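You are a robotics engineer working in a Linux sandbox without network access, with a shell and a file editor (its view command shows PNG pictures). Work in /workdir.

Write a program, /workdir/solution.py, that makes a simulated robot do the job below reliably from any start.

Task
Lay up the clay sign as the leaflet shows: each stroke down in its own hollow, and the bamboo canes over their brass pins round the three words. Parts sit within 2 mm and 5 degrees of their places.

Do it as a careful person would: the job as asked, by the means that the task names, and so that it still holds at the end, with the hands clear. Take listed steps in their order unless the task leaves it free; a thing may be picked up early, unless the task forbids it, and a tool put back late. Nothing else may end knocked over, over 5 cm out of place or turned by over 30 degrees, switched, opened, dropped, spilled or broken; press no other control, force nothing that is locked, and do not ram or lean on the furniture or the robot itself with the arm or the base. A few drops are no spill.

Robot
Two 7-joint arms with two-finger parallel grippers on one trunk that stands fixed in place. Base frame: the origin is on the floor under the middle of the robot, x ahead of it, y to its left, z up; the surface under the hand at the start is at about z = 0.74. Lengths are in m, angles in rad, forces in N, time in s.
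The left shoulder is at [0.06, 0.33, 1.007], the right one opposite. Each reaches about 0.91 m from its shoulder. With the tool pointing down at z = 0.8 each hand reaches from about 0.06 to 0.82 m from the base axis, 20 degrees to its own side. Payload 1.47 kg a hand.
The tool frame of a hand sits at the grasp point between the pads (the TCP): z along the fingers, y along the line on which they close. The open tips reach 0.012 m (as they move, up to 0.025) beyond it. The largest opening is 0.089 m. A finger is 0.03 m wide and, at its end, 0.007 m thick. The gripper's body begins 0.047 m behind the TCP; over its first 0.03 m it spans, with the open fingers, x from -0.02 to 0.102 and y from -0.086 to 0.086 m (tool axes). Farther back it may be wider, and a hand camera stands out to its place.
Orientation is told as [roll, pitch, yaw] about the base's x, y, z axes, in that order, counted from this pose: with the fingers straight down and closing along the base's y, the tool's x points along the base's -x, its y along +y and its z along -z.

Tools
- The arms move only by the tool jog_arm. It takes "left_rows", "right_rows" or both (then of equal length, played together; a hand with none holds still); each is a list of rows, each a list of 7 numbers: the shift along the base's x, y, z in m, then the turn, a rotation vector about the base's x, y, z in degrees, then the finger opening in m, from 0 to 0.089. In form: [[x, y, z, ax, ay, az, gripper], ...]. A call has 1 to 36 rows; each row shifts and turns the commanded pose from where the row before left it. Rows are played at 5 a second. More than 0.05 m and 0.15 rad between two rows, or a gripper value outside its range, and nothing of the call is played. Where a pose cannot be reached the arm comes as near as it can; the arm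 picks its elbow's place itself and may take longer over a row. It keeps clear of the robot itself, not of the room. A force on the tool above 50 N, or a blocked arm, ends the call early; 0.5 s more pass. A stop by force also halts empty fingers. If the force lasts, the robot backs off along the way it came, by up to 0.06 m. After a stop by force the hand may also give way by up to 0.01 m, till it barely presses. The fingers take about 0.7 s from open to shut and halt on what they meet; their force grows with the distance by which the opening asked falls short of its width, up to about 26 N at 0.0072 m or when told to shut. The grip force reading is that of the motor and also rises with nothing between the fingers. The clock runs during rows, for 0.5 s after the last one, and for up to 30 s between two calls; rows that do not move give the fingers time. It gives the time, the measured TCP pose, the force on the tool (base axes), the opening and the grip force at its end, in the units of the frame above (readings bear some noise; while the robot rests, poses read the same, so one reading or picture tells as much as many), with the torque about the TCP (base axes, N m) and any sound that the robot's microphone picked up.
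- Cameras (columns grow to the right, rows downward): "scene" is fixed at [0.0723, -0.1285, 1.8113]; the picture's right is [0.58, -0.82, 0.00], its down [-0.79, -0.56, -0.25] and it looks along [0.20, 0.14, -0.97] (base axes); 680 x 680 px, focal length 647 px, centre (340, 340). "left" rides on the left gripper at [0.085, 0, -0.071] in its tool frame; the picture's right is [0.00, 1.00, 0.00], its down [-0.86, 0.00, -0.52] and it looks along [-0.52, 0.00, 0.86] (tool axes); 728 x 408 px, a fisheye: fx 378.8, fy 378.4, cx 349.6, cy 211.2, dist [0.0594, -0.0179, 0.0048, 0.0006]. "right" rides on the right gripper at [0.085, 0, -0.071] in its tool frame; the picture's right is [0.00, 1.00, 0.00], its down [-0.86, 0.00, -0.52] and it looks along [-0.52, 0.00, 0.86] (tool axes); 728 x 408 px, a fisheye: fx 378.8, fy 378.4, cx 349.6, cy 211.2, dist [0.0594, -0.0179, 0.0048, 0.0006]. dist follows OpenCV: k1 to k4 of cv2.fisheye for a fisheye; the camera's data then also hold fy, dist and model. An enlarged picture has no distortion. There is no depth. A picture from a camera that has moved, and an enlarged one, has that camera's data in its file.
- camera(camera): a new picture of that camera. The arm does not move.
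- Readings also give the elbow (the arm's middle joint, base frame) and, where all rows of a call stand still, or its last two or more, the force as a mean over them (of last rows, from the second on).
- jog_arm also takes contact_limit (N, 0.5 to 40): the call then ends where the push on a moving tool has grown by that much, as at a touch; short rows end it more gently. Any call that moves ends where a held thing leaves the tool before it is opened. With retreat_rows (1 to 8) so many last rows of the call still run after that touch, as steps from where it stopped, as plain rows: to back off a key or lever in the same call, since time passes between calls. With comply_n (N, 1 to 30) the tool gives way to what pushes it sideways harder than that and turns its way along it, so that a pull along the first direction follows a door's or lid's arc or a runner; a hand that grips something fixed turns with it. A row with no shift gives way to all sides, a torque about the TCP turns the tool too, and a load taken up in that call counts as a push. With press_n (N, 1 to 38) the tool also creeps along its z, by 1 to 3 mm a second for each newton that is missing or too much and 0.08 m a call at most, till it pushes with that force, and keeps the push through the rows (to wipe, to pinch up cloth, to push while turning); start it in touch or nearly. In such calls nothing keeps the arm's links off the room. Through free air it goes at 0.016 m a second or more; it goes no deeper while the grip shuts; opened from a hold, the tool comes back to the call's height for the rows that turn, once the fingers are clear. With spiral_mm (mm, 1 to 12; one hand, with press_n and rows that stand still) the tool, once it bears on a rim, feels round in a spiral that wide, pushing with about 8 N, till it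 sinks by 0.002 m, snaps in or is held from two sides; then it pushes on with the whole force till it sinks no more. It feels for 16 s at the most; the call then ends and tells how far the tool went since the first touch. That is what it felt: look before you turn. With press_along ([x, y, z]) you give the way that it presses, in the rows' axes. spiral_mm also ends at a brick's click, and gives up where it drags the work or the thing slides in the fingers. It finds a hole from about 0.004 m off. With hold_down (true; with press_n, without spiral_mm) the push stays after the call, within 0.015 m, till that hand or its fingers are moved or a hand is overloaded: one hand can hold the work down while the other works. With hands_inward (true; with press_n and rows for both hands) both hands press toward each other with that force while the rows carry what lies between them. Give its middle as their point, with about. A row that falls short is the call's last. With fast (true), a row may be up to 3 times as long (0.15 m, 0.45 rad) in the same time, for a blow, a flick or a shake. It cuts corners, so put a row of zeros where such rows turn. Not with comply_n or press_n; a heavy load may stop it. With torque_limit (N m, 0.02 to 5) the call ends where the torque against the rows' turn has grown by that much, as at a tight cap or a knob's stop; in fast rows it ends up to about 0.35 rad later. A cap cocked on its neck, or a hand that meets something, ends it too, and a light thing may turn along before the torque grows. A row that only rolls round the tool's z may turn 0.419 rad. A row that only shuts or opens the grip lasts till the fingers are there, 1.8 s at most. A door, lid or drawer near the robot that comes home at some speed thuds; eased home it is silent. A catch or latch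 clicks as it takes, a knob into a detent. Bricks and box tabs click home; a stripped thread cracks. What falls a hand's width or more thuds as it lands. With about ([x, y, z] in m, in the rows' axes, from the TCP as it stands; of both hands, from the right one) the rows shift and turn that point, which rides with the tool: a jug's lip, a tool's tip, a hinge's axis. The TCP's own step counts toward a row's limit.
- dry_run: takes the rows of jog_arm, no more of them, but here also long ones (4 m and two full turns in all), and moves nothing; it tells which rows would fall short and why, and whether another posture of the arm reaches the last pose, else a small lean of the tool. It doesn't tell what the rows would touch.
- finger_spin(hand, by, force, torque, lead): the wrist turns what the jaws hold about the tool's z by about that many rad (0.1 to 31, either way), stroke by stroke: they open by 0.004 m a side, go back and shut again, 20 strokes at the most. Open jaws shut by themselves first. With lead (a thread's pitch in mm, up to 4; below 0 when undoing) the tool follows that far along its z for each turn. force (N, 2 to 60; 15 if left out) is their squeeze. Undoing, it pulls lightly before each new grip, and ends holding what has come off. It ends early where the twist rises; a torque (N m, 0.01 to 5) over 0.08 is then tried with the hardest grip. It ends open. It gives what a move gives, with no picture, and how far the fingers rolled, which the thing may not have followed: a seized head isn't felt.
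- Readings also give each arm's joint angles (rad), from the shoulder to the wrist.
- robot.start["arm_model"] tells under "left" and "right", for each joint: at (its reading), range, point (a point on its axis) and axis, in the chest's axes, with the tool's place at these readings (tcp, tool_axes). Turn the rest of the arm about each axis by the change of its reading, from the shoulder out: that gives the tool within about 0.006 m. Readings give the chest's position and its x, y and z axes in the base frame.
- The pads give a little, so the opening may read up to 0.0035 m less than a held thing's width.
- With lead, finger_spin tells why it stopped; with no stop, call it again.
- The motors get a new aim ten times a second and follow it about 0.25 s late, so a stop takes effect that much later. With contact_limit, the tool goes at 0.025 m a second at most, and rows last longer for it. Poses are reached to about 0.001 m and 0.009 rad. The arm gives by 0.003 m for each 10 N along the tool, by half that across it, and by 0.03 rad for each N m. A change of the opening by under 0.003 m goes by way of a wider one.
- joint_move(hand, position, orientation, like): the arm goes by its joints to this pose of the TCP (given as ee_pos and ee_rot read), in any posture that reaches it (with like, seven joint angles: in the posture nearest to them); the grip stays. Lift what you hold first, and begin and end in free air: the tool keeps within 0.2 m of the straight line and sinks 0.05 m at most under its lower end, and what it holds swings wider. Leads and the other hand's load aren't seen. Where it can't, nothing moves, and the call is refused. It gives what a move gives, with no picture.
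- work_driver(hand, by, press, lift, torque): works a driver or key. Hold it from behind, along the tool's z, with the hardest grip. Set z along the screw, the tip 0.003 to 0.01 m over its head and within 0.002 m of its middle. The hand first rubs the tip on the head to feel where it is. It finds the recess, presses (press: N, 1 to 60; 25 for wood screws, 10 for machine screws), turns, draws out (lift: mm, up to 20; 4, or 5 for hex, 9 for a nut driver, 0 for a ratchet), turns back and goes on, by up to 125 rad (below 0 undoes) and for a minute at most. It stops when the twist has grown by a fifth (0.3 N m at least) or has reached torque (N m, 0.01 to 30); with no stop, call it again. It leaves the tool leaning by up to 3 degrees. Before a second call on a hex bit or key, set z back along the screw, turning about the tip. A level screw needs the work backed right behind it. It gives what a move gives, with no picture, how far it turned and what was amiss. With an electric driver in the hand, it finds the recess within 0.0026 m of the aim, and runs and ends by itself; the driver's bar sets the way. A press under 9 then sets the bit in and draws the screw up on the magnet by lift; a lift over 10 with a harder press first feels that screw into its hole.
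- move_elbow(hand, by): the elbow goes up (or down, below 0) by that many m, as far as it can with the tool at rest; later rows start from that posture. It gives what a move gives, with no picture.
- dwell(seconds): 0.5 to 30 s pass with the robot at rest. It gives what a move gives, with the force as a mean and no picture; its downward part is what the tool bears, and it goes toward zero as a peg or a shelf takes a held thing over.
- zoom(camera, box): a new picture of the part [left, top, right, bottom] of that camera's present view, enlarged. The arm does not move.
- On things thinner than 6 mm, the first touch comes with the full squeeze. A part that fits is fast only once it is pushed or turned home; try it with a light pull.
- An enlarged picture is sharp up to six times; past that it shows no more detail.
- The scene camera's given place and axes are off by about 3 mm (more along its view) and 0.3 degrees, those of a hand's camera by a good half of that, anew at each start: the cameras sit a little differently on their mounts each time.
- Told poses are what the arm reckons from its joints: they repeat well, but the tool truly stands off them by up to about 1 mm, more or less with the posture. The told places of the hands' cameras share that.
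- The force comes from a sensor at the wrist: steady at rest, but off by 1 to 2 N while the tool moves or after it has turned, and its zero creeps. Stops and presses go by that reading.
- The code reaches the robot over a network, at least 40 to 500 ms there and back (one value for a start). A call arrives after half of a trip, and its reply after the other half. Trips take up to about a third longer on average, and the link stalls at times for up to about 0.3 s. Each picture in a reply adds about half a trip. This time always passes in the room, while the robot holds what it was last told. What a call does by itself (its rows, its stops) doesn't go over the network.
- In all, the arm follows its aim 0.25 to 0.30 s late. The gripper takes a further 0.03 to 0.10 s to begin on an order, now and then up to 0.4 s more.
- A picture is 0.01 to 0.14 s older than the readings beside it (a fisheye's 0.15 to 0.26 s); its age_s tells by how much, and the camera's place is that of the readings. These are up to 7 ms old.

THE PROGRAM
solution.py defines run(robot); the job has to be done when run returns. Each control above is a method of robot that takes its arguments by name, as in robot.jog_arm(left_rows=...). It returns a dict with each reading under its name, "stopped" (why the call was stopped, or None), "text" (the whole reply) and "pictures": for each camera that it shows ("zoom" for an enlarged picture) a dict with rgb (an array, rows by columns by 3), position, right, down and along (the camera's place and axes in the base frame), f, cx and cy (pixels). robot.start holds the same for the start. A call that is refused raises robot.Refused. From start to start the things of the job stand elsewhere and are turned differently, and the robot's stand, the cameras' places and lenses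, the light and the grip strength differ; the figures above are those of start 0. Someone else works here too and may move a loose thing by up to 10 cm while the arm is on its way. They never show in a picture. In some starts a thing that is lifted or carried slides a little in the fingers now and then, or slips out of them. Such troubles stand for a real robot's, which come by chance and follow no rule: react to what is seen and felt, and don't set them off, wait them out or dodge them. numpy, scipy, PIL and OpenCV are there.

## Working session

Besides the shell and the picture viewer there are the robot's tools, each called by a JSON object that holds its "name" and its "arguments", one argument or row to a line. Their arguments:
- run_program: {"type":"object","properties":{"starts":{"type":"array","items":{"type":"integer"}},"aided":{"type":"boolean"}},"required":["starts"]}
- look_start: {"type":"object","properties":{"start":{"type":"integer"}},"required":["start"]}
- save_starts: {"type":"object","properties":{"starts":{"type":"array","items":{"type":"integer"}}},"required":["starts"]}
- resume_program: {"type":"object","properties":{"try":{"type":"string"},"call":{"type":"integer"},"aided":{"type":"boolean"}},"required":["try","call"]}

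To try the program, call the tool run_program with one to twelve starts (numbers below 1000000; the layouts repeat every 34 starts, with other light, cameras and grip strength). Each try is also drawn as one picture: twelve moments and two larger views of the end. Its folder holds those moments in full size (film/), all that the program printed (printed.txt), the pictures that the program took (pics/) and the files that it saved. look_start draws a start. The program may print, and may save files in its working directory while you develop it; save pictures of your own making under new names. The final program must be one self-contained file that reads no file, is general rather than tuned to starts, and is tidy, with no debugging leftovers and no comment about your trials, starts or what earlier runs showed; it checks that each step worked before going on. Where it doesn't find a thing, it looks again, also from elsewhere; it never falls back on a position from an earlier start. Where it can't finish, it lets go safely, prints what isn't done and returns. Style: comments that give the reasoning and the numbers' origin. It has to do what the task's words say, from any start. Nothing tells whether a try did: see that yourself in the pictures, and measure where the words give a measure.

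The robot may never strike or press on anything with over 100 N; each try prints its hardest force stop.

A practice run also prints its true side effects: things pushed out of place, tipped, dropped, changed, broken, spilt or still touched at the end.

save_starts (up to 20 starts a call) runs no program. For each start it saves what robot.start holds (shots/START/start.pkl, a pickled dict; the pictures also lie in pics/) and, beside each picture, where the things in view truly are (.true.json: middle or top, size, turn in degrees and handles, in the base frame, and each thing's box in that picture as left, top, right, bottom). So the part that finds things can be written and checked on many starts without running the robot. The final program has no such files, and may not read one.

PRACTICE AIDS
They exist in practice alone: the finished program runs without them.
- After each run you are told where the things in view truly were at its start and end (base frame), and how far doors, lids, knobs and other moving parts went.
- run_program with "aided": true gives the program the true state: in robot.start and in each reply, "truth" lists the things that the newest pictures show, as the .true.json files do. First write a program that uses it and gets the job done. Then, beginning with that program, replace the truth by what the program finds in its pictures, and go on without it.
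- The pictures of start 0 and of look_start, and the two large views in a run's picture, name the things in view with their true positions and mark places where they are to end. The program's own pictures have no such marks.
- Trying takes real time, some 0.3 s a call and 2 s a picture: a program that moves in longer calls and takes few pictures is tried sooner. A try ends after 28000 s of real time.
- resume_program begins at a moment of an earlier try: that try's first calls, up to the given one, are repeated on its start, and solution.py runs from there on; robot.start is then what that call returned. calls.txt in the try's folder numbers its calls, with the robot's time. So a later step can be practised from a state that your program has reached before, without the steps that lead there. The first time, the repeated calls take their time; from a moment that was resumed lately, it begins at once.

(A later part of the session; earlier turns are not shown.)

```bash
cd /workdir/w; cat src/e_arm.py src/f_bench.py
```

```text
# ---------------------------------------------------------------------------
# The arms
# ---------------------------------------------------------------------------

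DOWNWARD = pose(axes=np.diag([-1, 1, -1]))
# From the arm model: joint 6 is this far behind and beside the TCP, and gets
# this far from the shoulder (0.649 m, less a margin).
WRIST_BEHIND, WRIST_BESIDE, WRIST_REACH = 0.247, 0.076, 0.641
FINGER_HALF, FINGER_THICK = 15.7 * MM, 7.25 * MM
PAD_INSET = 1.1 * MM  # from a finger's edges to its rubber
WIDEST = 0.089
STILL = np.zeros(6)  # a row that doesn't move


class Hitch(Exception):
    """A step did not go as planned; the job lets go, looks again and tries anew."""


def tip_reach(opening):
    """How far the fingertips stand beyond the TCP; they swing forward as they close."""
    return np.interp(opening / MM, (25, 40, 60, 75, 89), (24.7, 23.7, 20.5, 16.8, 12)) * MM


def hand_boxes(opening):
    """Boxes (low and high corner, tool frame) round a hand, measured by the other's camera."""
    gap, tip, half, thick = np.array([opening / 2, tip_reach(opening), FINGER_HALF,
                                      FINGER_THICK]) / MM
    finger = np.array([((-half, gap, -15), (half, gap + thick, tip)),
                       ((-7, gap, -15), (7, gap + 13.5, tip - 9)),  # its back
                       ((-14, gap, -30), (14, gap + 35, -15)),      # its links
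                       ((-14, 0, -47), (14, gap + 50, -30))])
    body = [((-25, -52, -140), (25, 52, -47)),
            ((-57, -45, -260), (45, 45, -80)),   # plug and wrist
            ((25, -15, -100), (110, 15, -65))]   # camera
    return np.vstack([finger, np.sort(finger * (1, -1, 1), axis=1), body]) * MM


def hand_points(opening):
    """Points along the edges of those boxes."""
    lattice = np.indices((9, 9, 9)).reshape(3, -1).T / 8
    lattice = lattice[(lattice % 1 == 0).sum(1) >= 2]
    return np.vstack([low + lattice * (high - low) for low, high in hand_boxes(opening)])


def hand_clearance(tool, opening, points):
    """The distance from a hand to the nearest of some points; below zero if one is inside."""
    low, high = hand_boxes(opening).swapaxes(0, 1)
    local = carry(inverse(tool), points)[:, None]
    beyond = np.maximum(low - local, local - high)
    return (length(np.maximum(beyond, 0)) + np.minimum(beyond.max(2), 0)).min(initial=1.0)


class Arm:
    """One arm with its gripper and camera. `readings` is shared with the other arm."""

    def __init__(self, robot, side, readings):
        self.robot, self.side, self.readings = robot, side, readings
        self.outward = 1 if side == "left" else -1
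        self.shoulder = readings["chest position"] + np.dot(
            readings["arm_model"][side]["point"][0], readings["chest axes"])
        self.opening = min(self.width, WIDEST)
        self.load, self.load_width = None, 0  # the part in the fingers, posed in the tool frame
        self.mount, self.wood = np.zeros(3), np.ones(3)
        self.read_tool()
        self.lens = View(readings["pictures"][side])
        self.lens.pose = inverse(self.tool) @ self.lens.pose

    def read_tool(self):
        axes = Rotation.from_euler("xyz", self.readings[self.side + "_ee_rot"]).as_matrix()
        self.tool = pose(self.readings[self.side + "_ee_pos"], axes) @ DOWNWARD

    @property
    def width(self):
        return self.readings[self.side + "_gripper_width"]

    def unspun(self, tool):
        """The tool rolled so that its camera faces the elbow: both ends of joint 7's range."""
        to_elbow = self.shoulder + 0.25 * Z - carry(tool, -WRIST_BEHIND * Z)
        x, y, _ = to_elbow @ tool[:3, :3]
        return tool @ turn(np.arctan2(y, x) * Z)

    def spin(self, tool):
        """The tool's roll from there, between none and a full turn."""
        return turn_between(self.unspun(tool), tool) @ tool[:3, 2] % (2 * np.pi)

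    def reaches(self, tool):
        """Within reach, off the arm's own column and out of the parked other arm's way."""
        wrist = carry(self.unspun(tool), (WRIST_BESIDE, 0, -WRIST_BEHIND))
        outermost = carry(tool, [(0, 0, 0), (0.09, 0, -0.08)])
        return (length(wrist - self.shoulder) < WRIST_REACH
                and length((outermost - self.shoulder)[:, :2]).min() > 0.15
                and self.outward * tool[1, 3] > -0.22
                and abs(self.spin(tool) - np.pi) < 165 * DEG)

    def effort(self, start, end):
        """A cost for the way between two poses and for ending near joint 7's limit."""
        return (0.3 * length(end[:3, 3] - start[:3, 3])
                + 0.1 * abs(self.spin(end) - self.spin(start))
                + max(abs(self.spin(end) - np.pi) - 135 * DEG, 0))

    def rows(self, targets, step):
        """Rows along straight lines, rolling the way round that joint 7 allows."""
        rows = []
        for start, end in zip([self.tool, *targets], targets):
            shift = end[:3, 3] - start[:3, 3]
            swing = turn_between(self.unspun(start), self.unspun(end))
            roll = self.spin(end) - self.spin(start)
            count = int(max(length(shift) / step, length(swing + roll * start[:3, 2]) / 0.14)) + 1
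            way = [turn(share * swing) @ start @ turn(share * roll * Z)
                   for share in np.linspace(0, 1, count + 1)]
            rows += [np.r_[shift / count, turn_between(*pair) / DEG] for pair in zip(way, way[1:])]
        return rows

    def play(self, rows, **options):
        """Plays the rows; returns why they were stopped, if they were."""
        rows = [np.r_[row, self.opening].tolist() for row in rows]
        for first in range(0, len(rows), 36):
            batch = {self.side + "_rows": rows[first:first + 36]}
            self.readings.update(self.robot.jog_arm(**batch, **options))
            self.read_tool()
            if self.readings["stopped"]:
                if "as much as was asked" not in self.readings["stopped"]: log("STOPPED", self.side, self.readings["stopped"][:150])  # DEV
                return self.readings["stopped"]
        return None

    def move(self, *targets, step=0.04, rest=2):
        """Through free air. The arm lags and creeps, so it rests for some rows at the end."""
        stopped = self.play(self.rows(targets, step) + [STILL] * rest)
        log_posture(self)  # DEV
        if stopped or length(self.tool[:3, 3] - targets[-1][:3, 3]) > 6 * MM:
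            log(show(self.tool), show(targets[-1]), np.array(self.readings[self.side + "_joint angles"]))  # DEV
            raise Hitch(stopped or f"the {self.side} arm fell short")

    def feel(self, target, step, force=4):
        """Goes on till something is touched. Returns how far short of the target that was."""
        self.play(self.rows([target], step), contact_limit=force)
        return (target[:3, 3] - self.tool[:3, 3]) @ target[:3, 2]

    def settle(self, target):
        """Brings the load down to a pose more exactly than one move does.

        The joints stick by up to 1 mm, but alike each time they come the same way.
        """
        sideways = unit(np.cross(Z, target[:3, 3] - self.shoulder))
        run_up = pose(2.5 * MM * sideways + 8 * MM * Z) @ target @ turn(DEG * Z)
        errs = []  # DEV
        for _ in range(5):
            rows = self.rows([run_up, pose(3 * MM * Z) @ target, target], 5 * MM) + [STILL]
            touched = self.play(rows, contact_limit=6)
            errs.append(level_gap(self.tool, target, self.load.points) / MM)  # DEV
            if touched or level_gap(self.tool, target, self.load.points) < self.load.shape.leeway:
                break
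        log("settle", np.array(errs), "TOUCHED" if touched else "")  # DEV

    def grip(self, opening):
        self.opening = min(opening, WIDEST)
        self.play([STILL] * 2)

    def view(self, picture):
        self.tool = View(picture).pose @ inverse(self.lens.pose)  # the arm may have crept on
        return View(picture, self.mount, self.wood).behind(self.screens())

    def screens(self):
        return [Screen(self.tool, Convex(corners(low - 0.5 * MM, high + 0.5 * MM)))
                for low, high in hand_boxes(self.width)[:-2]]

    def picture(self):
        return self.view(self.robot.camera(camera=self.side)["pictures"][self.side])

    def zoom(self, points, margin):
        """An enlarged picture of the points and of `margin` round them."""
        local = carry(inverse(self.tool), points)
        pixels = np.clip(self.lens.project(local), 0, self.lens.size)
        border = margin * self.lens.focal[0] / length(local - self.lens.eye).min()
        half = np.maximum(np.ptp(pixels, axis=0) / 2 + border, 60)  # sixfold at the most
        middle = (pixels.min(0) + pixels.max(0)) / 2
        box = np.clip([middle - half, middle + half], 0, self.lens.size).ravel().tolist()
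        return self.view(self.robot.zoom(camera=self.side, box=box)["pictures"]["zoom"])

    def calibrate(self):
        """Finds how the camera sits on its mount from the edges of the hand's own fingers.

        At 40 mm opening their outline lies 15 mm before the tool's axis and ends 22 mm out.
        """
        self.grip(40 * MM)
        side = self.width / 2 + FINGER_THICK
        edges = [((15 * MM, way * side, z * MM), way * Y, Z)
                 for way in (-1, 1) for z in range(5, 20)]
        edges += [((15 * MM, way * (side - y * MM), 22 * MM), Z, Y)
                  for way in (-1, 1) for y in np.linspace(1.5, 5, 8)]
        edges = [np.array(column) for column in zip(*edges)]
        view = self.zoom(carry(self.tool, edges[0]), 8 * MM)
        view.screens = []
        fit = Fit(partial(finger_gaps, edges), self.tool, [view], 4 * MM, spread=(2 * MM, 0))
        if fit.agreement > 0.6:
            self.mount = self.mount - (fit.pose - self.tool)[:3, 3] @ view.pose[:3, :3]
        log("mount", self.side, self.mount / MM, fit.agreement, fit.misfit, fit.swell / MM, self.width)  # DEV
        return fit.agreement > 0.6

# ---------------------------------------------------------------------------
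# What is known about the bench
# ---------------------------------------------------------------------------

TABLE = 0.74  # from the task


class Part:
    def __init__(self, shape, frame):
        self.shape, self.pose = shape, frame

    @property
    def position(self):
        return self.pose[:3, 3]

    @property
    def points(self):
        return carry(self.pose, self.shape.skin)

    def rest(self, down=-Z):
        """Which of the shape's resting directions points most nearly down."""
        return max(self.shape.rests, key=lambda rest: self.pose[:3, :3] @ rest @ down)

    @property
    def upright(self):
        return self.rest()[2] == -1

    def face_up(self, middle):
        """Takes the face-up one of look-alike poses; what rolled off the board faces outward."""
        up = Z + 0.5 * unit(self.position - middle)
        self.pose = max((self.pose @ twin for twin in self.shape.twins),
                        key=lambda frame: round(frame[:3, 2] @ up, 3))

    def levelled(self, down=-Z):
        """The pose laid flat."""
        return turn(aligning(self.pose[:3, :3] @ self.rest(down), -Z), self.position) @ self.pose


class Bench:
    def __init__(self):
        self.sign = None
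        self.loose = []  # parts posed in the base frame
        self.laid = []   # parts posed in the sign's frame
        self.spread = np.zeros((0, 3))  # wherever something has lain, there is bench
        self.leaflet = self.leaflet_foot = None

    @property
    def board(self):
        """The height of the work board that the sign lies on."""
        return self.sign[2, 3] - SIGN_BASE

    def parts(self):
        return self.loose + [Part(part.shape, self.sign @ part.pose) for part in self.laid]

    def lacks(self, shape):
        return sum(part.shape is shape for part in self.loose + self.laid) < len(shape.homes)

    def on_sign(self, points):
        return (abs(carry(inverse(self.sign), points)[..., :2]) < SIGN_HALF).all(-1)

    def obstacles(self, near, without=None, tiles=True):
        """Points on everything low that the fingers could meet about a part."""
        fixed = [at_height(PINS, z) for z in (TILE_TOP, PIN_TOP)]
        if tiles:
            fixed += [RIMS[0], at_height(along_outline(rectangle(SIGN_HALF), 3 * MM)[0], 0)]
        points = np.vstack([carry(self.sign, np.vstack(fixed))]
                           + [part.points for part in self.parts() if part is not without])
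        return points[KDTree(near.points).query(points)[0] < 45 * MM]

    def screens(self, subject):
        """What can spoil a part's outline: what hides it, and its own colour behind it."""
        near = KDTree(subject.points)
        others = [part for part in self.parts() if near.query(part.points)[0].min() < 0.08
                  and length(part.position - subject.position) > 4 * MM]
        return [Screen(part.pose, shell, np.inf if part.shape.colour == subject.shape.colour else 1)
                for part in others for shell in part.shape.shells] + [
                    Screen(pose(), self.leaflet), Screen(self.sign, TILES)]

    def follow_sign(self, view):
        """Brings the sign's pose up to date; tells whether it is about where it was."""
        fit = fit_sign(self.sign, [view], 4 * MM, spread=(3 * MM, (0, 0, 0.02)))
        self.last = fit  # DEV
        if fit.agreement > 0.7 and fit.count > 30:
            self.sign = fit.pose
        return self.sign is fit.pose

    def locate_sign(self, view):
        """The same, wherever in the view it is."""
        found = search_sign(view, np.array([0.5, 0, TABLE + SIGN_BASE + TILE_TOP]))
        if found is not None:
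            self.sign = turn(aligning(found[:3, 2], Z), found[:3, 3]) @ found
            log("sign", show(self.sign))  # DEV
        return found is not None

    def measure_leaflet(self, view):
        """Narrows down the room that the leaflet takes by where bare wood shows round its foot.

        It stands behind the sign, leans back by 30 degrees and is 0.27 m high.
        """
        x, y, _ = self.sign[:3, 3]
        front, right, left = self.leaflet_foot or (x + SIGN_HALF[1], y - 0.3, y + 0.3)
        chart = Chart(view, np.array([x + SIGN_HALF[1] + 0.06, y, TABLE]), (0.06, 0.3), 2 * MM)
        white = (colour_score(chart.rgb, "white") > 0) & chart.seen
        across = np.flatnonzero(white.sum(0) > 0.4 * np.maximum(chart.seen.sum(0), 100))
        if len(across) > 8:
            possible = (white | ~chart.seen)[:, across[4:9]].mean(1) > 0.5
            bare = np.flatnonzero(np.convolve(possible, np.ones(5), "same") == 0)
            middle = len(possible) // 2
            low = chart.place((across[0] - 2, bare[bare < middle].max(initial=-2) + 2))
            high = chart.place((0, bare[bare > middle].min(initial=2 * middle + 2) - 2))
            front, right, left = low[0], max(right, low[1]), min(left, high[1])
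        self.leaflet_foot = front, right, left
        log("leaflet", (np.array(self.leaflet_foot) - (x, y, y)) / MM)  # DEV
        self.leaflet = Convex(np.array([(front + back, side, TABLE + up) for side in (right, left)
                                        for back, up in ((0, 0), (0.15, 0.27), (0.25, 0))]))

    def unexplained(self, chart, colour):
        """The patches of a colour that no known part accounts for, the chart's middle first."""
        mask = chart.coloured(colour)
        for part in self.parts():
            if part.shape.colour == colour:
                shadow = fill(chart.shadow(part.shape, part.pose), mask.shape)
                mask &= cv2.dilate(shadow, chart.disc(3 * MM)) == 0
        mask = cv2.morphologyEx(np.uint8(mask), cv2.MORPH_OPEN, chart.disc(1.5 * MM))
        count, labels, stats, middles = cv2.connectedComponentsWithStats(mask)
        thick = labels[cv2.erode(mask, chart.disc(18 * MM)) > 0]  # like a cloth, unlike a part
        order = np.argsort(length(middles - np.array(mask.shape[::-1]) / 2))
        return [labels == label for label in order if label and label not in thick
                and stats[label, cv2.CC_STAT_AREA] * chart.step ** 2 > 90 * MM ** 2]

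    def forget_missing(self, chart):
        """Drops the parts whose colour isn't where it should be."""
        masks = {colour: chart.coloured(colour) for colour in COLOURS}

        def gone(shape, frame):
            shadow = fill(chart.shadow(shape, frame), chart.seen.shape) > 0
            seen = shadow & chart.seen
            return seen.sum() > 0.7 * shadow.sum() and masks[shape.colour][seen].mean() < 0.4

        for part in self.parts():  # DEV
            if gone(part.shape, part.pose): log("forgets", part.shape.name, show(part.pose))  # DEV
        self.loose = [part for part in self.loose if not gone(part.shape, part.pose)]
        self.laid = [part for part in self.laid if not gone(part.shape, self.sign @ part.pose)]

    def recognise(self, view, points, colour):
        """The part that makes the patch of colour at the points, if any shape fits it."""
        middle = (points.min(0) + points.max(0)) / 2
        if self.on_sign(middle):  # it lies higher, so it is nearer along the line of sight
            middle += (view.eye - middle) * (SIGN_BASE + TILE_TOP) / (view.eye - middle)[2]
        half = length(np.ptp(points, axis=0)) / 2 + 0.03
        chart = Chart(view, middle, half, max(0.7 * MM, half / 170))
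        patches = self.unexplained(chart, colour)
        if not patches:
            return None
        best, best_score = None, 1.55  # right shapes get 1.7 or more; buttons and print less
        blank = chart.seen & ~chart.coloured(colour)
        scores = []  # DEV
        for shape, frame in guesses(chart, patches[0], colour)[:6]:
            fit = fit_part(shape, frame, [view], 3 * MM, spread=((0.02, 0.02, 5 * MM), 0.15))
            shadow = fill(chart.shadow(shape, fit.pose), blank.shape) > 0
            overlap = (shadow & patches[0]).sum() / (patches[0] | shadow & blank).sum()
            part = Part(shape, fit.pose)
            part.face_up(self.sign[:3, 3])
            # From afar a bar on its side looks much like an upright one, which is likelier.
            score = fit.agreement + overlap + 0.1 * part.upright
            scores.append((round(score, 2), shape.name, round(fit.agreement, 2), round(angle(part.pose[:3, 2], Z) / DEG)))  # DEV
            if score > best_score:
                best, best_score = part, score
        keep("recognise", best, [view], points=points, colour=colour)  # DEV
        if best_score < 1.75: log("doubt", colour, middle / MM, *sorted(scores)[::-1][:2], picture_number())  # DEV
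        return best

    def notice(self, arm, view):
        """Brings the parts that a wide view shows up to date."""
        view = view.behind([Screen(pose(), self.leaflet)])
        chart = Chart(view, np.r_[self.sign[:2, 3], self.board + 5 * MM], (0.45, 0.65), 1.5 * MM)
        self.forget_missing(chart)
        unseen = cv2.dilate(np.uint8(~chart.seen), chart.disc(3 * MM)) > 0
        for colour in COLOURS:
            for patch in self.unexplained(chart, colour):
                wanted = [shape for shape in SHAPES if shape.colour == colour and self.lacks(shape)]
                points = np.array([chart.place(cell[::-1]) for cell in np.argwhere(patch)])
                steep = angle(view.eye - points.mean(0), Z) < 45 * DEG
                if wanted and steep and not (patch & unseen).any():
                    part = self.recognise(arm.zoom(points, 15 * MM), points, colour)
                    if part and part.shape in wanted:
                        self.loose.append(part)
                        self.spread = np.vstack([self.spread, part.points])
                        log_part("found", part, quiet=True)  # DEV
```

```bash
cd /workdir/w; cat src/g_plan.py; cat devlog.py build.py ed.py
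```

```text
# ---------------------------------------------------------------------------
# Choosing grips and places. Costs are rough risks: 1 is worth a detour.
# ---------------------------------------------------------------------------

STANDOFF = 45 * MM   # parts are looked at from, and carried at, this height: a slip is no fall
FINGER_ROOM = 4 * MM   # on each side of a part as the fingers come down
RELEASE = 1.7 * MM     # on each side when letting go among other parts
DETOUR = 4.0           # the cost of setting a part down on the way and taking it anew

Grip = namedtuple("Grip", "tool width cost")  # the tool's pose in the part's frame


def grips(shape, approach, bare):
    """The ways to close on a shape from a direction, leaving `bare` free beyond the tips."""
    found = []
    pad = FINGER_HALF - PAD_INSET
    for normal in (normal for normal in shape.normals if abs(normal @ approach) < 0.05):
        across = unit(np.cross(normal, approach))
        axes = pose(axes=np.c_[across, np.cross(approach, across), approach])
        x, y, z = carry(inverse(axes), shape.skin).T
        tip = min(z.max() - bare, z.min() + 25 * MM)
        x, y = x[z < tip - PAD_INSET], y[z < tip - PAD_INSET]
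        for middle in np.linspace(x.min() - pad + 4 * MM, x.max() + pad - 4 * MM, 25):
            between = abs(x - middle) < pad
            if not between.any():
                continue
            sides = y[between].min(), y[between].max()
            width = sides[1] - sides[0]
            touched = [x[between & (abs(y - side) < 0.25 * MM)] for side in sides]
            # The pads must press opposite each other, or the part turns as they close;
            # where it widens past their edge, it is held by friction alone.
            opposed = min(map(max, touched)) - max(map(min, touched))
            widening = (np.ptp(y[abs(x - middle) < pad + 4 * MM]) - width) / (4 * MM)
            if opposed < -0.5 * MM or widening > 0.45 or width > 0.07:
                continue
            lever = abs(min(map(max, touched)) - opposed / 2)
            cost = (lever / max(shape.radius, 0.04) + 2 * widening + width / 0.06
                    + 0.5 * max(1 - opposed / (10 * MM), 0)
                    + max(1 - max(map(np.ptp, touched)) / (20 * MM), 0))
            tool = axes @ pose((middle, np.mean(sides), tip - tip_reach(width)))
            found += [Grip(tool @ turn(roll * Z), width, cost) for roll in (0, np.pi)]
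    return sorted(found, key=lambda grip: grip.cost)


def backed(tool, distance=STANDOFF):
    return tool @ pose(-distance * Z)


def raised(frame, height=STANDOFF):
    return pose(height * Z) @ frame


def crowding(clearance):
    """No cost from 4 mm of room upward, and 2 at a touch."""
    return 2 * max(1 - clearance / (4 * MM), 0) ** 2


def feasible(bench, arm, opening, *tools):
    return all(arm.reaches(tool) for tool in tools) and (bench.leaflet is None or all(
        bench.leaflet.clearance(carry(tool, hand_points(opening))) > 8 * MM for tool in tools))


def cheapest(options, extra):
    """The (cost, choice) that is least once the costly extra(choice) has been added."""
    best = np.inf, None
    for cost, choice in sorted(options, key=lambda option: option[0]):
        if cost >= best[0]:
            break
        best = min(best, (cost + extra(choice), choice), key=lambda option: option[0])
    return best


def plan_laying(bench, arm, start, goal, grip):
    """(cost, pose on the sign) for laying a part that is held by this grip."""
    there = Part(goal.shape, bench.sign @ goal.pose)
    opening = grip.width + 2 * RELEASE

    def cost(home):
        tool = bench.sign @ home @ grip.tool
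        if angle(tool[:3, 2], -Z) > 6 * DEG or not feasible(bench, arm, opening, tool, raised(tool)):
            return np.inf
        room = hand_clearance(tool, opening, bench.obstacles(there, start, tiles=False))
        return crowding(room) + arm.effort(start.pose @ grip.tool, tool) if room > 0 else np.inf

    return cheapest([(0, goal.pose @ twin) for twin in goal.shape.twins], cost)


def plan_meeting(bench, shape, holds):
    """(cost, pose in the air) at which both arms, left first, can have their (arm, grip)."""
    left, right = (grip.tool for _, grip in holds)
    across = unit(right[:3, 2] - left[:3, 2])
    ahead = unit(np.cross(left[:3, 2] + right[:3, 2] + 0.01 * left[:3, 0], across))
    facing = inverse(pose(axes=np.c_[ahead, across, np.cross(ahead, across)]))
    bulk = np.vstack([shape.points] + [carry(backed(grip.tool, back), hand_points(grip.width))
                                       for _, grip in holds for back in (0, STANDOFF)])
    best = np.inf, None
    for yaw, pitch in product(np.arange(-75, 76, 15) * DEG, np.arange(-180, 180, 30) * DEG):
        frame = pose((0.4, 0, 0)) @ turn(yaw * Z) @ turn(pitch * Y) @ facing
        frame = raised(frame, bench.board + STANDOFF - carry(frame, bulk)[:, 2].min())
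        tools = [frame @ grip.tool for _, grip in holds]
        wrists = [carry(tool, -WRIST_BEHIND * Z) for tool in tools]
        if (max(tool[2, 2] for tool in tools) < 0.1 and wrists[0][1] - wrists[1][1] > 0.22
                and all(feasible(bench, arm, grip.width, tool, backed(tool, 2 * STANDOFF))
                        for (arm, grip), tool in zip(holds, tools))):
            cost = (0.3 * abs(yaw) + 3 * (frame[2, 3] - bench.board) + tools[0][2, 2] / 2 + 0.5
                    + sum(arm.effort(tool, tool) for (arm, _), tool in zip(holds, tools)))
            best = min(best, (cost, frame), key=lambda option: option[0])
    return best


def plan_passing(bench, giver, taker, shape, grip):
    """(cost, the taker's grip, pose in the air) for taking a held part over from its top."""
    given = carry(grip.tool, hand_points(grip.width + 2 * FINGER_ROOM))
    given = np.vstack([given, carry(grip.tool, hand_points(grip.width))])
    for other in grips(shape, -Z, shape.bare):
        # The taker's camera must not have to look through the giver's fingers.
        hidden = (carry(grip.tool, tip_reach(0) * Z) - other.tool[:3, 3]) @ other.tool[:3, 0] > 0
        if not hidden and all(hand_clearance(other.tool, other.width + room, given) > 2 * MM
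                              for room in (0, 2 * FINGER_ROOM)):
            cost, frame = plan_meeting(bench, shape, [(giver, grip), (taker, other)][::giver.outward])
            if frame is not None:
                room = hand_clearance(other.tool, other.width, given)
                return cost + other.cost + crowding(room), other, frame
    return np.inf, None, None


def leaning(grip, rest, shape):
    """The grip with the hand leant over, to reach farther or to keep off the leaflet."""
    floor = (shape.points @ rest).max() - 2 * MM
    for pitch, roll in product(np.arange(-30, 31, 7.5) * DEG, np.arange(-20, 21, 5) * DEG):
        tool = grip.tool @ turn((roll, pitch, 0), (tip_reach(grip.width) - 3 * MM) * Z)
        sunk = max((carry(tool, hand_points(grip.width)) @ rest).max() - floor, 0)
        yield Grip(pose(-sunk * rest) @ tool, grip.width,
                   grip.cost + 2 * abs(pitch) + 8 * abs(roll) + sunk / (4 * MM))


def plan_pick(bench, arms, part, goal, chance):
    """The (arm, grip) to take a part with; chance() varies the choice after failures."""
    lying = part.pose
    obstacles = bench.obstacles(part, without=part)

    def options(candidates):
        return [(grip.cost + arm.effort(arm.tool, lying @ grip.tool) + chance(), (arm, grip))
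                for grip in candidates for arm in arms if arm.reaches(lying @ grip.tool)]

    def taking(choice):
        arm, grip = choice
        tool, opening = lying @ grip.tool, grip.width + 2 * FINGER_ROOM
        if not feasible(bench, arm, opening, tool, backed(tool), raised(tool)):
            return np.inf
        return crowding(hand_clearance(tool, opening, obstacles))

    def taking_on(choice):
        (arm, grip), cost = choice, taking(choice)
        if cost == np.inf:
            return cost
        if part.upright:
            return cost + min(plan_laying(bench, arm, part, goal, grip)[0], DETOUR)
        return cost + min(plan_passing(bench, arm, arms[arm is arms[0]], part.shape, grip)[0],
                          3 * DETOUR)

    square = grips(part.shape, part.rest(), part.shape.bare if part.upright else 2 * MM)
    choice = cheapest(options(square), taking_on)[1]
    if choice is None:
        by_heading = {tuple(grip.tool[:3, 0].round(2)): grip for grip in square[::-1]}
        choice = cheapest(options(leant for grip in by_heading.values()
                                  for leant in leaning(grip, part.rest(), part.shape)), taking)[1]
    if choice is None:
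        raise Hitch("neither hand can reach it")
    return choice


def plan_spot(bench, arm, next_arms):
    """A pose on the board for the held part, with room round it and in reach of a next arm."""
    step, corner, size = 4 * MM, np.array([0, -0.8]), (400, 250)

    def cells(points):
        return np.clip((points[..., :2] - corner) / step, 0, np.array(size[::-1]) - 1)

    def area(points):
        return fill([cv2.convexHull(np.float32(cells(points)))], size)

    plate = carry(bench.sign, at_height(rectangle(SIGN_HALF), 0))
    free = area(np.vstack([bench.spread, plate]))
    free[:, int(cells(plate)[:, 0].max()):] = 0  # the board ends close behind the sign
    for points in [plate] + [part.points for part in bench.loose]:
        free &= ~area(points)
    room = cv2.distanceTransform(free, cv2.DIST_L2, 3) * step
    spots = at_height(np.argwhere(room[::3, ::3] > 0.01)[:, ::-1] * 3 * step + corner, 0)

    shape = arm.load.shape
    flat = pose(axes=Part(shape, arm.tool @ arm.load.pose).levelled(down=arm.tool[:3, 2])[:3, :3])
    flat = raised(flat, bench.board - carry(flat, shape.points)[:, 2].min())
    options = []
    for yaw in np.arange(-180, 180, 15) * DEG:
        frame = turn(yaw * Z) @ flat
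        covered = cells(spots[:, None] + carry(frame, shape.skin[::23])).astype(int)
        least = room[covered[..., 1], covered[..., 0]].min(1)
        costs = (10 * np.maximum(1 - least / 0.035, 0) ** 2 + 0.1 * abs(yaw)
                 + 3 * length((spots - bench.sign[:3, 3])[:, :2]))
        options += [(cost, pose(spot) @ frame) for cost, spot in zip(costs, spots)]

    def reach(frame):
        tool = frame @ inverse(arm.load.pose)
        if not feasible(bench, arm, arm.width + 2 * FINGER_ROOM, tool, raised(tool)):
            return np.inf
        above = pose(frame[:3, 3] + 0.1 * Z) @ turn(np.pi * Z) @ DOWNWARD
        return 0 if any(other.reaches(above) for other in next_arms) else 2 * DETOUR

    return cheapest(options, reach)[1]

import pickle, time
np.set_printoptions(suppress=True, linewidth=250, precision=1, legacy='1.25')
DEVS = dict(n=0, kept=[], truth=[], worst=0.9)
class Shown(np.ndarray):
    def __str__(s): return '[' + ' '.join(f'{v:.1f}'.replace('-0.0', '0').removesuffix('.0') for v in s) + ']'
def show(T): return np.r_[T[:3,3]*1000, Rotation.from_matrix(T[:3,:3]).as_euler('xyz', degrees=True)].view(Shown)
def moved(arm, frame):
    new = inverse(arm.tool) @ frame
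    return np.r_[(new - arm.load.pose)[:3, 3] / MM, turn_between(arm.load.pose, new) / DEG].view(Shown)
def log(*a):
    if 'job' in DEVS: print(f"{DEVS['job'].arms[0].readings['time']:.0f}", *a, file=DEVS['log'], flush=True)
def picture_number(): return f"#{DEVS['n']}"
def SKIP(goal):
    if ONLY is None: return False
    if 'only' not in DEVS: DEVS['only'] = ONLY(DEVS['job'])
    return not any(o in goal.shape.name for o in DEVS['only'])
def log_posture(arm):
    q = np.array(arm.readings[arm.side + '_joint angles'])
    if max(abs(q[2]), abs(q[4])) > DEVS['worst'] + 0.3 or abs(q[6]) > 2.95:
        DEVS['worst'] = max(abs(q[2]), abs(q[4]), DEVS['worst']); log('posture', arm.side, q.view(Shown), show(arm.tool @ DOWNWARD), f'spin {arm.spin(arm.tool) / DEG:.0f}')
def begin(robot, job):
    import builtins
    DEVS['job'] = job; DEVS['t'] = time.time(); DEVS['log'] = open('log.txt', 'w'); DEVS['track'] = []
    def pr(*a, **k):
        if k: return builtins.print(*a, **k)
        builtins.print(*[str(x)[:130] for x in a]); log('!!!', *a)
        DEVS['hitches'] = DEVS.get('hitches', 0) + 1
        if DEVS['hitches'] == 14: raise RuntimeError('too many hitches')
    globals()['print'] = pr
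    class R:
        Refused = robot.Refused
        def __getattr__(s, k):
            f = getattr(robot, k)
            def g(**kw):
                r = f(**kw)
                if k in ('camera', 'zoom'):
                    DEVS['n'] += 1
                    if r.get('truth'): DEVS['truth'] = r['truth']
                DEVS['track'].append((k, kw, {a: b for a, b in r.items() if a not in ('pictures', 'truth')}))
                if 'sound' in r['text'] or 'thud' in r['text']: log('SOUND', [l for l in r['text'].split('\n') if 'sound' in l or 'thud' in l])
                return r
            return g
    for arm in job.arms: arm.robot = R()
    old = Arm.view
    def view(self, picture):
        v = old(self, picture); v.meta = ({k: picture[k] for k in picture if k != 'rgb'}, self.mount, self.wood, self.tool, self.width, DEVS['n']); return v
    Arm.view = view
def log_part(tag, part, quiet=False):
    P = carry(part.pose, part.shape.points); lo, hi = part.shape.points.min(0), part.shape.points.max(0); c = carry(part.pose, (lo + hi) / 2)
    T = [t for t in DEVS['truth'] if part.shape.colour in t['name']]
    err = ''
    if T:
        t = min(T, key=lambda t: length(t['centre'] - c)); e = (c - t['centre']) / MM
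        if length(e) < 30: err = f"err {e.view(Shown)} tilt {t['tilt']}"
    if not quiet or not part.upright: log(tag, part.shape.name if quiet else '', show(part.pose), err, picture_number())
def keep(tag, part, views, **more):
    job = DEVS.get('job')
    if job: DEVS['kept'].append(dict(tag=tag, shape=part and part.shape.name, pose=part and part.pose, views=[(v.meta, [(s.pose, s.solid.points, s.depth) for s in v.screens]) for v in views], sign=job.bench.sign,
        parts=[(p.shape.name, p.pose) for p in job.bench.parts()], hands=[(a.tool, a.width) for a in job.arms], time=job.arms[0].readings['time'], **more))
def finish():
    pickle.dump(DEVS['kept'], open('kept.pkl', 'wb')); pickle.dump(DEVS['track'], open('track.pkl', 'wb'))
    DEVS['hitches'] = 99; print('real', round(time.time() - DEVS['t']), 'cpu', round(time.process_time()), 'pictures', DEVS['n'])
import sys,glob
# build.py final | build.py [only-expression]
parts=[open(f).read().strip('\n') for f in sorted(glob.glob('/workdir/w/src/*.py'))]
s='\n\n\n'.join(parts)+'\n'
if sys.argv[1:]==['final']: s=''.join(l for l in s.splitlines(True) if not l.rstrip().endswith('# DEV'))
else: s+=open('/workdir/w/devlog.py').read()+'ONLY = '+('lambda job: '+sys.argv[1] if sys.argv[1:] else 'None')+'\n'
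compile(s,'solution.py','exec');open('/workdir/solution.py','w').write(s);print(len(s.splitlines()),'lines')
def sub(f,a,b):
    f='/workdir/w/'+(f if '.' in f else 'src/'+[x for x in __import__('os').listdir('/workdir/w/src') if x.startswith(f+'_')][0])
    s=open(f).read()
    assert s.count(a)==1,(f,s.count(a),a)
    open(f,'w').write(s.replace(a,b))
def between(f,a,z,b):
    """replace from a up to (not including) z"""
    f='/workdir/w/'+(f if '.' in f else 'src/'+[x for x in __import__('os').listdir('/workdir/w/src') if x.startswith(f+'_')][0])
    s=open(f).read()
    assert s.count(a)==1,(f,s.count(a),a)
    i=s.index(a);j=s.index(z,i+1) if z else len(s)
    open(f,'w').write(s[:i]+b+s[j:])
```

```bash
cd /workdir/w; cat src/h_job.py
```

```text
# ---------------------------------------------------------------------------
# The job
# ---------------------------------------------------------------------------

LOOKOUT = 0.38  # height of the TCP over the table for wide views; it clears the leaflet
QUARTERS = np.arange(4) * np.pi / 2
TRIES = 10      # for each part; a detour or a second look counts as one


class Job:
    def __init__(self, robot):
        readings = dict(robot.start)
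        self.arms = [Arm(robot, side, readings) for side in ("left", "right")]
        self.bench = Bench()
        self.goals = [Part(shape, home) for shape in SHAPES for home in shape.homes]

    def other(self, arm):
        return self.arms[arm is self.arms[0]]

    # Getting about

    def travel(self, arm, target, alone=True):
        """Goes to a pose in free air; low down, hand and load turn only well before the leaflet."""
        if alone:
            self.park(self.other(arm))
        front, right, left = self.bench.leaflet_foot or (np.inf, 0, 0)
        sweep = length(arm.load.points[:, :2]).max() if arm.load else 0
        way = [target]
        if length(arm.tool[:3, 3] - target[:3, 3]) + 0.1 * length(
                turn_between(arm.tool, target)) > 0.04:
            way = [arm.tool.copy(), target.copy(), target]
            if min(stop[2, 3] for stop in way) > TABLE + 0.31:
                front = np.inf
            for stop in way[:2]:
                if stop[0, 3] > front:  # beside the leaflet: keep off its side as well
                    stop[1, 3] += 0.03 * np.sign(stop[1, 3] - (right + left) / 2)
                # Nearer than 0.3 m stand the arms' own columns.
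                stop[0, 3] = max(min(stop[0, 3], front - max(0.06, sweep)), 0.3)
        arm.move(*way)

    def park(self, arm):
        """Raises a hand before and outside its shoulder, with its camera ahead or aside."""
        place = arm.shoulder + (0.26, 0.1 * arm.outward, -0.02)
        if length(arm.tool[:3, 3] - place) > 0.01:
            spin = np.clip(arm.spin(arm.tool), 0.5 * np.pi, 1.5 * np.pi)
            self.travel(arm, arm.unspun(pose(place) @ DOWNWARD) @ turn(spin * Z), alone=False)

    def look_out(self, point, headings, height=LOOKOUT):
        """Brings the handiest camera over a point, facing one of the headings: (arm, view)."""
        options = []
        for arm, heading, back in product(self.arms, headings, np.arange(0, 0.5, 0.02)):
            # The camera is 85 mm behind the TCP and sees best 19 degrees ahead of itself.
            ahead = (height + 0.07) * np.tan(19 * DEG) - 0.085
            tool = pose((*point[:2], TABLE + height)) @ turn(heading * Z) @ pose(-ahead * X)
            tool = pose(back * unit((0.4, 0, TABLE + height) - tool[:3, 3])) @ tool @ DOWNWARD
            if not self.other(arm).load and feasible(self.bench, arm, arm.width, tool):
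                options.append((20 * back + arm.effort(arm.tool, tool)
                                - 3 * arm.outward * tool[1, 3], (arm, tool)))
        if not options:
            raise Hitch("no camera can get there")
        arm, tool = min(options, key=lambda option: option[0])[1]
        if not arm.load:
            arm.opening = 10 * MM  # nearly shut, the fingers hide least
        self.travel(arm, tool)
        view = arm.picture()
        keep("wide", None, [view])  # DEV
        return arm, view

    def aside(self, arm, tool):
        """A pose some 80 mm from `tool` for a second angle of view, or else `tool` itself."""
        other = self.other(arm)
        hand = carry(other.tool, hand_points(other.width))
        for x, y in ((-30, 80), (-30, -80), (30, 80), (30, -80), (-60, 0), (60, 0)):
            stop = tool @ pose((x * MM, y * MM, 0))
            stop = raised(stop, max(tool[2, 3] - stop[2, 3], 0))
            if (feasible(self.bench, arm, arm.opening, stop)
                    and hand_clearance(stop, arm.opening, hand) > 15 * MM):
                return stop
        return tool

    # Finding things

    def find_sign(self):
        """Looks for the sign where it last was, then all over the bench."""
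        places = [] if self.bench.sign is None else [self.bench.sign[:2, 3]]
        for place in places + list(product((0.55, 0.35, 0.7), (0.1, -0.25, 0.4))):
            if self.bench.locate_sign(self.look_out(place, [0, np.pi])[1]):
                return
        raise Hitch("the sign is not to be found")

    def search(self, shapes, near=None):
        """Looks about till none of these shapes is missing: near a point, then everywhere."""
        x, y, _ = self.bench.sign[:3, 3]
        lookouts = [] if near is None else [(near, QUARTERS)]
        # Before and on either side of the sign; then farther out, and from other sides.
        lookouts += [((x - 0.18, y), [np.pi])]
        lookouts += [((x + ahead, y + side * aside), [side * heading * DEG])
                     for ahead, aside, heading in ((0, 0.34, -90), (0, 0.15, 180), (-0.15, 0.4, 90),
                                                   (0.2, 0.36, 0), (-0.25, 0.15, -90),
                                                   (0.05, 0.48, 90))
                     for side in (1, -1)]
        for point, headings in lookouts:
            arm, view = self.look_out(point, headings)
            if not self.bench.follow_sign(view):
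                self.bench.locate_sign(view)
            self.bench.notice(arm, view)
            log("lacks", [s.name for s in shapes if self.bench.lacks(s)][:4], picture_number())  # DEV
            if not any(map(self.bench.lacks, shapes)):
                return

    def inspect(self, arm, part, tool, giver=None):
        """Measures a part from beside `tool` and then from `tool`; tells whether it is there.

        The second view is last so that little time passes before the grip.
        """
        screens = self.bench.screens(part) + (giver.screens() if giver else [])
        if giver:
            arm.move(self.aside(arm, tool))
        else:
            self.travel(arm, self.aside(arm, tool))
        views = [arm.zoom(part.points, 12 * MM).behind(screens)]
        arm.move(tool, rest=3)
        views.append(arm.zoom(part.points, 12 * MM).behind(screens))
        measure = partial(fit_part, part.shape, views=views, slack=0.3 * MM)
        fits = [measure(part.pose @ turn(roll * part.shape.chord), reach=6 * MM, spread=(0.01, 0.1))
                for roll in ([0] if giver else QUARTERS)]
        fit = min(fits, key=lambda fit: fit.misfit)
        free = fit  # DEV
        if not giver:  # unless the pictures speak against it, it lies flat
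            flat = measure(Part(part.shape, fit.pose).levelled(), reach=1.5 * MM,
                           spread=(0.01, (0, 0, 0.1)))
            fit = flat if flat.misfit < fit.misfit + 1 else fit
        part.pose = fit.pose
        if not giver:
            part.face_up(self.bench.sign[:3, 3])
        log_part(f"inspect {fit.agreement:.2f} roll{fits.index(free)} free {free.misfit:.1f}/{angle(free.pose[:3, 2], Z) / DEG:.1f} flat {0 if giver else flat.misfit:.1f}", part)  # DEV
        keep("inspect", part, views)  # DEV
        return fit.agreement > 0.65

    # Handling

    def close_on(self, arm, shape, grip, tool):
        """Goes in from the standoff and shuts the fingers on a part."""
        for target, step in ((backed(tool, 14 * MM), 5 * MM), (tool, 2 * MM)):
            if arm.feel(target, step) > 3.5 * MM:
                raise Hitch("something is in the fingers' way")
        arm.grip(0)
        log(f"closed {arm.width / MM:.1f} of {grip.width / MM:.1f}", show(inverse(tool) @ arm.tool))  # DEV
        if not -4.5 * MM < arm.width - grip.width < 2.5 * MM:  # the pads give by up to 3.5 mm
            arm.grip(max(arm.width, grip.width) + 2 * FINGER_ROOM)
            raise Hitch("the fingers missed it")
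        # The pads centre and square the part, but keep the tool's error in their own plane.
        error = inverse(arm.tool) @ tool
        error = pose(error[:3, 3] * (1, 0, 1)) @ turn(turn_between(pose(), error) * Y)
        arm.load, arm.load_width = Part(shape, error @ inverse(grip.tool)), grip.width

    def pick(self, part, goal, failures):
        """Takes a loose part up. Each closer look may change the best grip."""
        def plan():
            return plan_pick(self.bench, self.arms, part, goal, partial(
                np.random.default_rng(failures).uniform, 0, 0.4 * failures))

        arm, grip = plan()
        for _ in range(4):
            looking = arm
            arm.opening = grip.width + 2 * FINGER_ROOM
            if not self.inspect(arm, part, backed(part.pose @ grip.tool)):
                raise Hitch("it isn't where it was")
            arm, grip = plan()
            tool = part.pose @ grip.tool
            log("plan", arm.side, f"w{grip.width / MM:.1f} c{grip.cost:.2f} spin{arm.spin(tool) / DEG:.0f}", show(grip.tool @ DOWNWARD))  # DEV
            if (arm is looking and length(backed(tool)[:3, 3] - arm.tool[:3, 3]) < 15 * MM
                    and length(turn_between(arm.tool, tool)) < 8 * DEG):
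                break
        else:
            raise Hitch("no steady view of it")
        arm.opening = grip.width + 2 * FINGER_ROOM
        self.close_on(arm, part.shape, grip, tool)
        self.bench.loose.remove(part)
        arm.move(raised(arm.tool), step=15 * MM, rest=0)
        return arm

    def held_grip(self, arm):
        if arm.width < arm.load_width - 5 * MM:
            raise Hitch("it slipped out of the fingers")
        return Grip(inverse(arm.load.pose), arm.load_width, 0)

    def let_go(self, arm, room):
        arm.load = None
        arm.grip(arm.load_width + 2 * room)
        arm.move(backed(arm.tool, 12 * MM), backed(arm.tool), step=12 * MM, rest=0)

    def pass_over(self, giver):
        """Turns a part face up: the other hand takes it from its top. Returns who holds it."""
        taker, shape = self.other(giver), giver.load.shape
        _, grip, frame = plan_passing(self.bench, giver, taker, shape, self.held_grip(giver))
        if grip is None:
            return giver
        meeting = frame @ inverse(giver.load.pose)
        log("meeting", show(frame), show(grip.tool @ DOWNWARD), giver.spin(meeting) / DEG, taker.spin(frame @ grip.tool) / DEG)  # DEV
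        giver.move(raised(giver.tool, max(meeting[2, 3] - giver.tool[2, 3], 0)), rest=0)
        self.travel(giver, meeting)
        taker.opening = grip.width + 2 * FINGER_ROOM
        self.travel(taker, backed(frame @ grip.tool, 3 * STANDOFF), alone=False)
        part = Part(shape, giver.tool @ giver.load.pose)
        try:
            if not self.inspect(taker, part, backed(frame @ grip.tool), giver):
                raise Hitch("it has moved in the fingers")
            self.close_on(taker, shape, grip, part.pose @ grip.tool)
            self.let_go(giver, FINGER_ROOM)
        finally:
            empty = taker if giver.load else giver
            empty.move(backed(empty.tool, 2 * STANDOFF), rest=0)
        return taker

    def set_down(self, arm, goal):
        """Puts the held part on a free spot from which it can be taken to its goal."""
        above = pose(carry(self.bench.sign, goal.position) + STANDOFF * Z) @ turn(np.pi * Z)
        next_arms = [each for each in self.arms if each.reaches(above @ DOWNWARD)]
        frame = plan_spot(self.bench, arm, next_arms or self.arms)
        if frame is None:
            raise Hitch("there is no room to set it down")
        log("set down at", show(frame))  # DEV
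        self.travel(arm, raised(frame @ inverse(arm.load.pose)))
        self.lower(arm)

    def lower(self, arm):
        """Lowers the held part till it touches, and lets go."""
        drop = carry(arm.tool, arm.load.points)[:, 2].min() - self.bench.board
        down = raised(arm.tool, -drop)
        if arm.feel(raised(down, 6 * MM), 5 * MM) < 3 * MM:
            arm.feel(raised(down, -10 * MM), 1.5 * MM, force=3)
        self.bench.loose.append(Part(arm.load.shape, arm.tool @ arm.load.pose))
        self.let_go(arm, FINGER_ROOM)

    # Laying a part

    def sight(self, arm, home, resting=False):
        """The tool's pose that puts the held part in its home; None if the sign has moved.

        Part and sign are measured in one picture, so the errors of the arm and
        of the camera's mount cancel. One picture tells little about distance;
        that comes from how the part was gripped or, if it is resting, from the
        height of what it rests on, unless the picture clearly shows a slide.
        """
        self.held_grip(arm)
        shape, bench = arm.load.shape, self.bench
        view = arm.zoom(carry(arm.tool, [(15 * MM, 0, tip_reach(0))]), 60 * MM)
        if not bench.follow_sign(view):
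            log("no sign", bench.last.agreement, bench.last.count, picture_number()); keep("sight", None, [view])  # DEV
            return None
        held = Part(shape, arm.tool @ arm.load.pose)
        if resting:  # a rounded edge or a pin's point lets it sink a little first
            foot = carry(inverse(bench.sign), held.points)[:, 2].min()
            level = np.clip(foot, shape.entry - 1.5 * MM, shape.entry + 0.3 * MM)
            held.pose = raised(held.pose, np.clip(level - foot, -4 * MM, 4 * MM))
        view = view.behind(bench.screens(held)[:-1])
        measure = partial(fit_part, shape, held.pose, [view], axes=arm.tool[:3, :3])
        still = measure(reach=4 * MM, spread=((3 * MM, 0.3 * MM, 0), (0, 0, 0.02)))
        slid = measure(reach=10 * MM, spread=((6 * MM, 0.3 * MM, 3 * MM), (0, 0.03, 0.02)))
        fit = slid if slid.misfit < 0.7 * still.misfit - 1 else still
        log(f"sight s{bench.last.agreement:.2f}/{bench.last.count} p{fit.agreement:.2f}/{fit.count} {still.misfit:.1f} {slid.misfit:.1f}{' SLID' if fit is slid else ''} moved", moved(arm, fit.pose), "off", show(inverse(bench.sign @ home) @ fit.pose), picture_number())  # DEV
        keep("sight", Part(shape, fit.pose), [view], prior=held.pose)  # DEV
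        arm.load.pose = inverse(arm.tool) @ fit.pose
        seated = bench.sign @ home @ inverse(arm.load.pose)
        if fit.agreement < 0.5 or angle(seated[:3, 2], -Z) > 8 * DEG:
            raise Hitch("it has shifted in the fingers")
        return seated

    def insert(self, arm, home):
        """Lines the held part up just over its hollow or pins, and lowers it in.

        Returns False if the sign has moved.
        """
        shape, failures = arm.load.shape, 0
        hover = shape.entry + 3.5 * MM
        seated = self.sight(arm, home)
        for look in range(9):
            if seated is None:
                return False
            arm.settle(raised(seated, hover))
            seated = self.sight(arm, home)
            if seated is None or level_gap(arm.tool, seated, arm.load.points) > shape.leeway * (
                    1.2 + 0.3 * look):
                continue
            short = arm.feel(raised(seated, -2 * MM), 1.5 * MM, force=5) - 2 * MM
            log(f"insert short {short / MM:.1f}", show(inverse(seated) @ arm.tool))  # DEV
            if short > 3 * MM and failures:
                arm.play([STILL] * 2, press_n=8, spiral_mm=4)
                short = arm.tool[2, 3] - seated[2, 3]
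                log(f"spiral short {short / MM:.1f}", show(inverse(seated) @ arm.tool), arm.readings["text"][-200:])  # DEV
            if short < 3 * MM:
                return True
            failures += 1
            if failures == 3:
                break
            seated = self.sight(arm, home, resting=True)
        raise Hitch("it doesn't go in")

    def in_place(self, view, goal):
        """Whether a view shows a part down in its place, no point of it 1.8 mm off.

        The view is oblique, so a part that rides on a rim or pin seems far off.
        """
        there = Part(goal.shape, self.bench.sign @ goal.pose)
        view = view.behind(self.bench.screens(there))
        fit = fit_part(goal.shape, there.pose, [view], 3 * MM,
                       spread=((3 * MM, 3 * MM, 0), (0, 0, 3 * MM / goal.shape.radius)))
        gap = level_gap(there.pose, fit.pose, goal.shape.points)
        if gap > 1.3 * MM or fit.agreement < 0.7 or view.focal[0] > 500: log(f"in place? {goal.shape.name} p{fit.agreement:.2f}/{fit.count} gap {gap / MM:.1f}", picture_number())  # DEV
        keep("seated", Part(goal.shape, fit.pose), [view], prior=there.pose)  # DEV
        return fit.agreement > 0.5 and gap < 1.8 * MM

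    def lay(self, arm, goal):
        """Takes the held part to its place if this grip allows; tells whether it did."""
        bench = self.bench
        for _ in range(3):
            held = Part(goal.shape, arm.tool @ arm.load.pose)
            home = plan_laying(bench, arm, held, goal, self.held_grip(arm))[1]
            if home is None:
                return False
            self.travel(arm, raised(bench.sign @ home @ inverse(arm.load.pose), 30 * MM))
            if self.insert(arm, home):
                break
            arm.move(raised(arm.tool), rest=0)
            self.find_sign()
        else:
            raise Hitch("the sign can't be made out under it")
        self.let_go(arm, RELEASE)
        arm.move(self.aside(arm, arm.tool))
        view = arm.zoom(carry(bench.sign, goal.points), 30 * MM)
        if not (bench.follow_sign(view) and self.in_place(view, goal)):
            raise Hitch("it doesn't lie right")
        bench.laid.append(goal)
        return True

    # The whole

    def attempt(self, goal, failures):
        """One go at bringing a part nearer to its goal."""
        bench = self.bench
        there = carry(bench.sign, goal.position)
        parts = [part for part in bench.loose if part.shape is goal.shape]
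        part = min(parts, key=lambda part: length(part.position - there))
        log("=====", goal.shape.name, f"try {failures}")  # DEV
        try:
            arm = self.pick(part, goal, failures)
        finally:
            if part in bench.loose:
                bench.loose.remove(part)
        if not part.upright:
            arm = self.pass_over(arm)
        if not self.lay(arm, goal):
            self.set_down(arm, goal)

    def free_hands(self, goal):
        """Backs the hands off and sets down what they hold."""
        for arm in self.arms:
            low = self.bench.board + STANDOFF + 0.03 - arm.tool[2, 3]
            if low > 0:
                arm.play(arm.rows([backed(arm.tool, low)], 15 * MM))
            if arm.load and arm.width < arm.load_width - 5 * MM:
                arm.load = None
        for arm in self.arms:
            if arm.load:
                self.set_down(arm, goal)

    def bring(self, goal):
        """Tries to get one part into its place."""
        failures, lost_at = 0, None
        for _ in range(TRIES):
            try:
                self.free_hands(goal)
                if self.bench.lacks(goal.shape):
                    self.search([goal.shape], near=lost_at)
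                if not any(part.shape is goal.shape for part in self.bench.loose):
                    return
                self.attempt(goal, failures)
            except Hitch as hitch:
                print(f"{goal.shape.name}: {hitch}; looking again")
                lost_at = min((arm.tool[:3, 3] for arm in self.arms), key=lambda place: place[2])
                failures += 1
            if goal in self.bench.laid:
                return

    def check(self):
        """Looks at the whole sign once more; what isn't in its place is no longer laid."""
        bench = self.bench
        arm, view = self.look_out(bench.sign[:3, 3], [0, np.pi], height=0.22)
        if not (bench.follow_sign(view) or bench.locate_sign(view)):
            raise Hitch("the sign can't be made out")
        view = arm.zoom(carry(bench.sign, at_height(rectangle(SIGN_HALF), 0)), 5 * MM)
        bench.follow_sign(view)
        bench.laid = [goal for goal in self.goals if (goal in bench.laid) and self.in_place(view, goal)]

    def work(self):
        for arm in self.arms:
            view = arm.picture()
            arm.wood = wood_colour(Chart(view, np.array([0.5, 0, TABLE]), 0.4, 4 * MM))
            arm.calibrate()
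            if self.bench.sign is None:
                self.bench.locate_sign(arm.picture())
        if self.bench.sign is None:
            self.find_sign()
        self.bench.measure_leaflet(self.look_out(self.bench.sign[:3, 3] + 0.05 * X, [0])[1])
        self.search(SHAPES)
        for _ in range(3):
            for goal in self.goals:
                if SKIP(goal): continue  # DEV
                if goal not in self.bench.laid:
                    self.bring(goal)
            if not self.bench.laid: break  # DEV
            self.check()
            if all(goal in self.bench.laid or SKIP(goal) for goal in self.goals): break  # DEV
            if len(self.bench.laid) == len(self.goals):
                break


def run(robot):
    job = Job(robot)
    begin(robot, job)  # DEV
    try:
        job.work()
    except (Hitch, robot.Refused) as trouble:
        print(f"Stopped: {trouble}")
    finally:  # DEV
        finish()  # DEV
    for arm in job.arms:
        job.park(arm)
    missing = [goal.shape.name for goal in job.goals if goal not in job.bench.laid]
    missing = [goal.shape.name for goal in job.goals if goal not in job.bench.laid and not SKIP(goal)]  # DEV
    print("Not in place: " + ", ".join(missing) if missing else "The sign is laid up.")
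```

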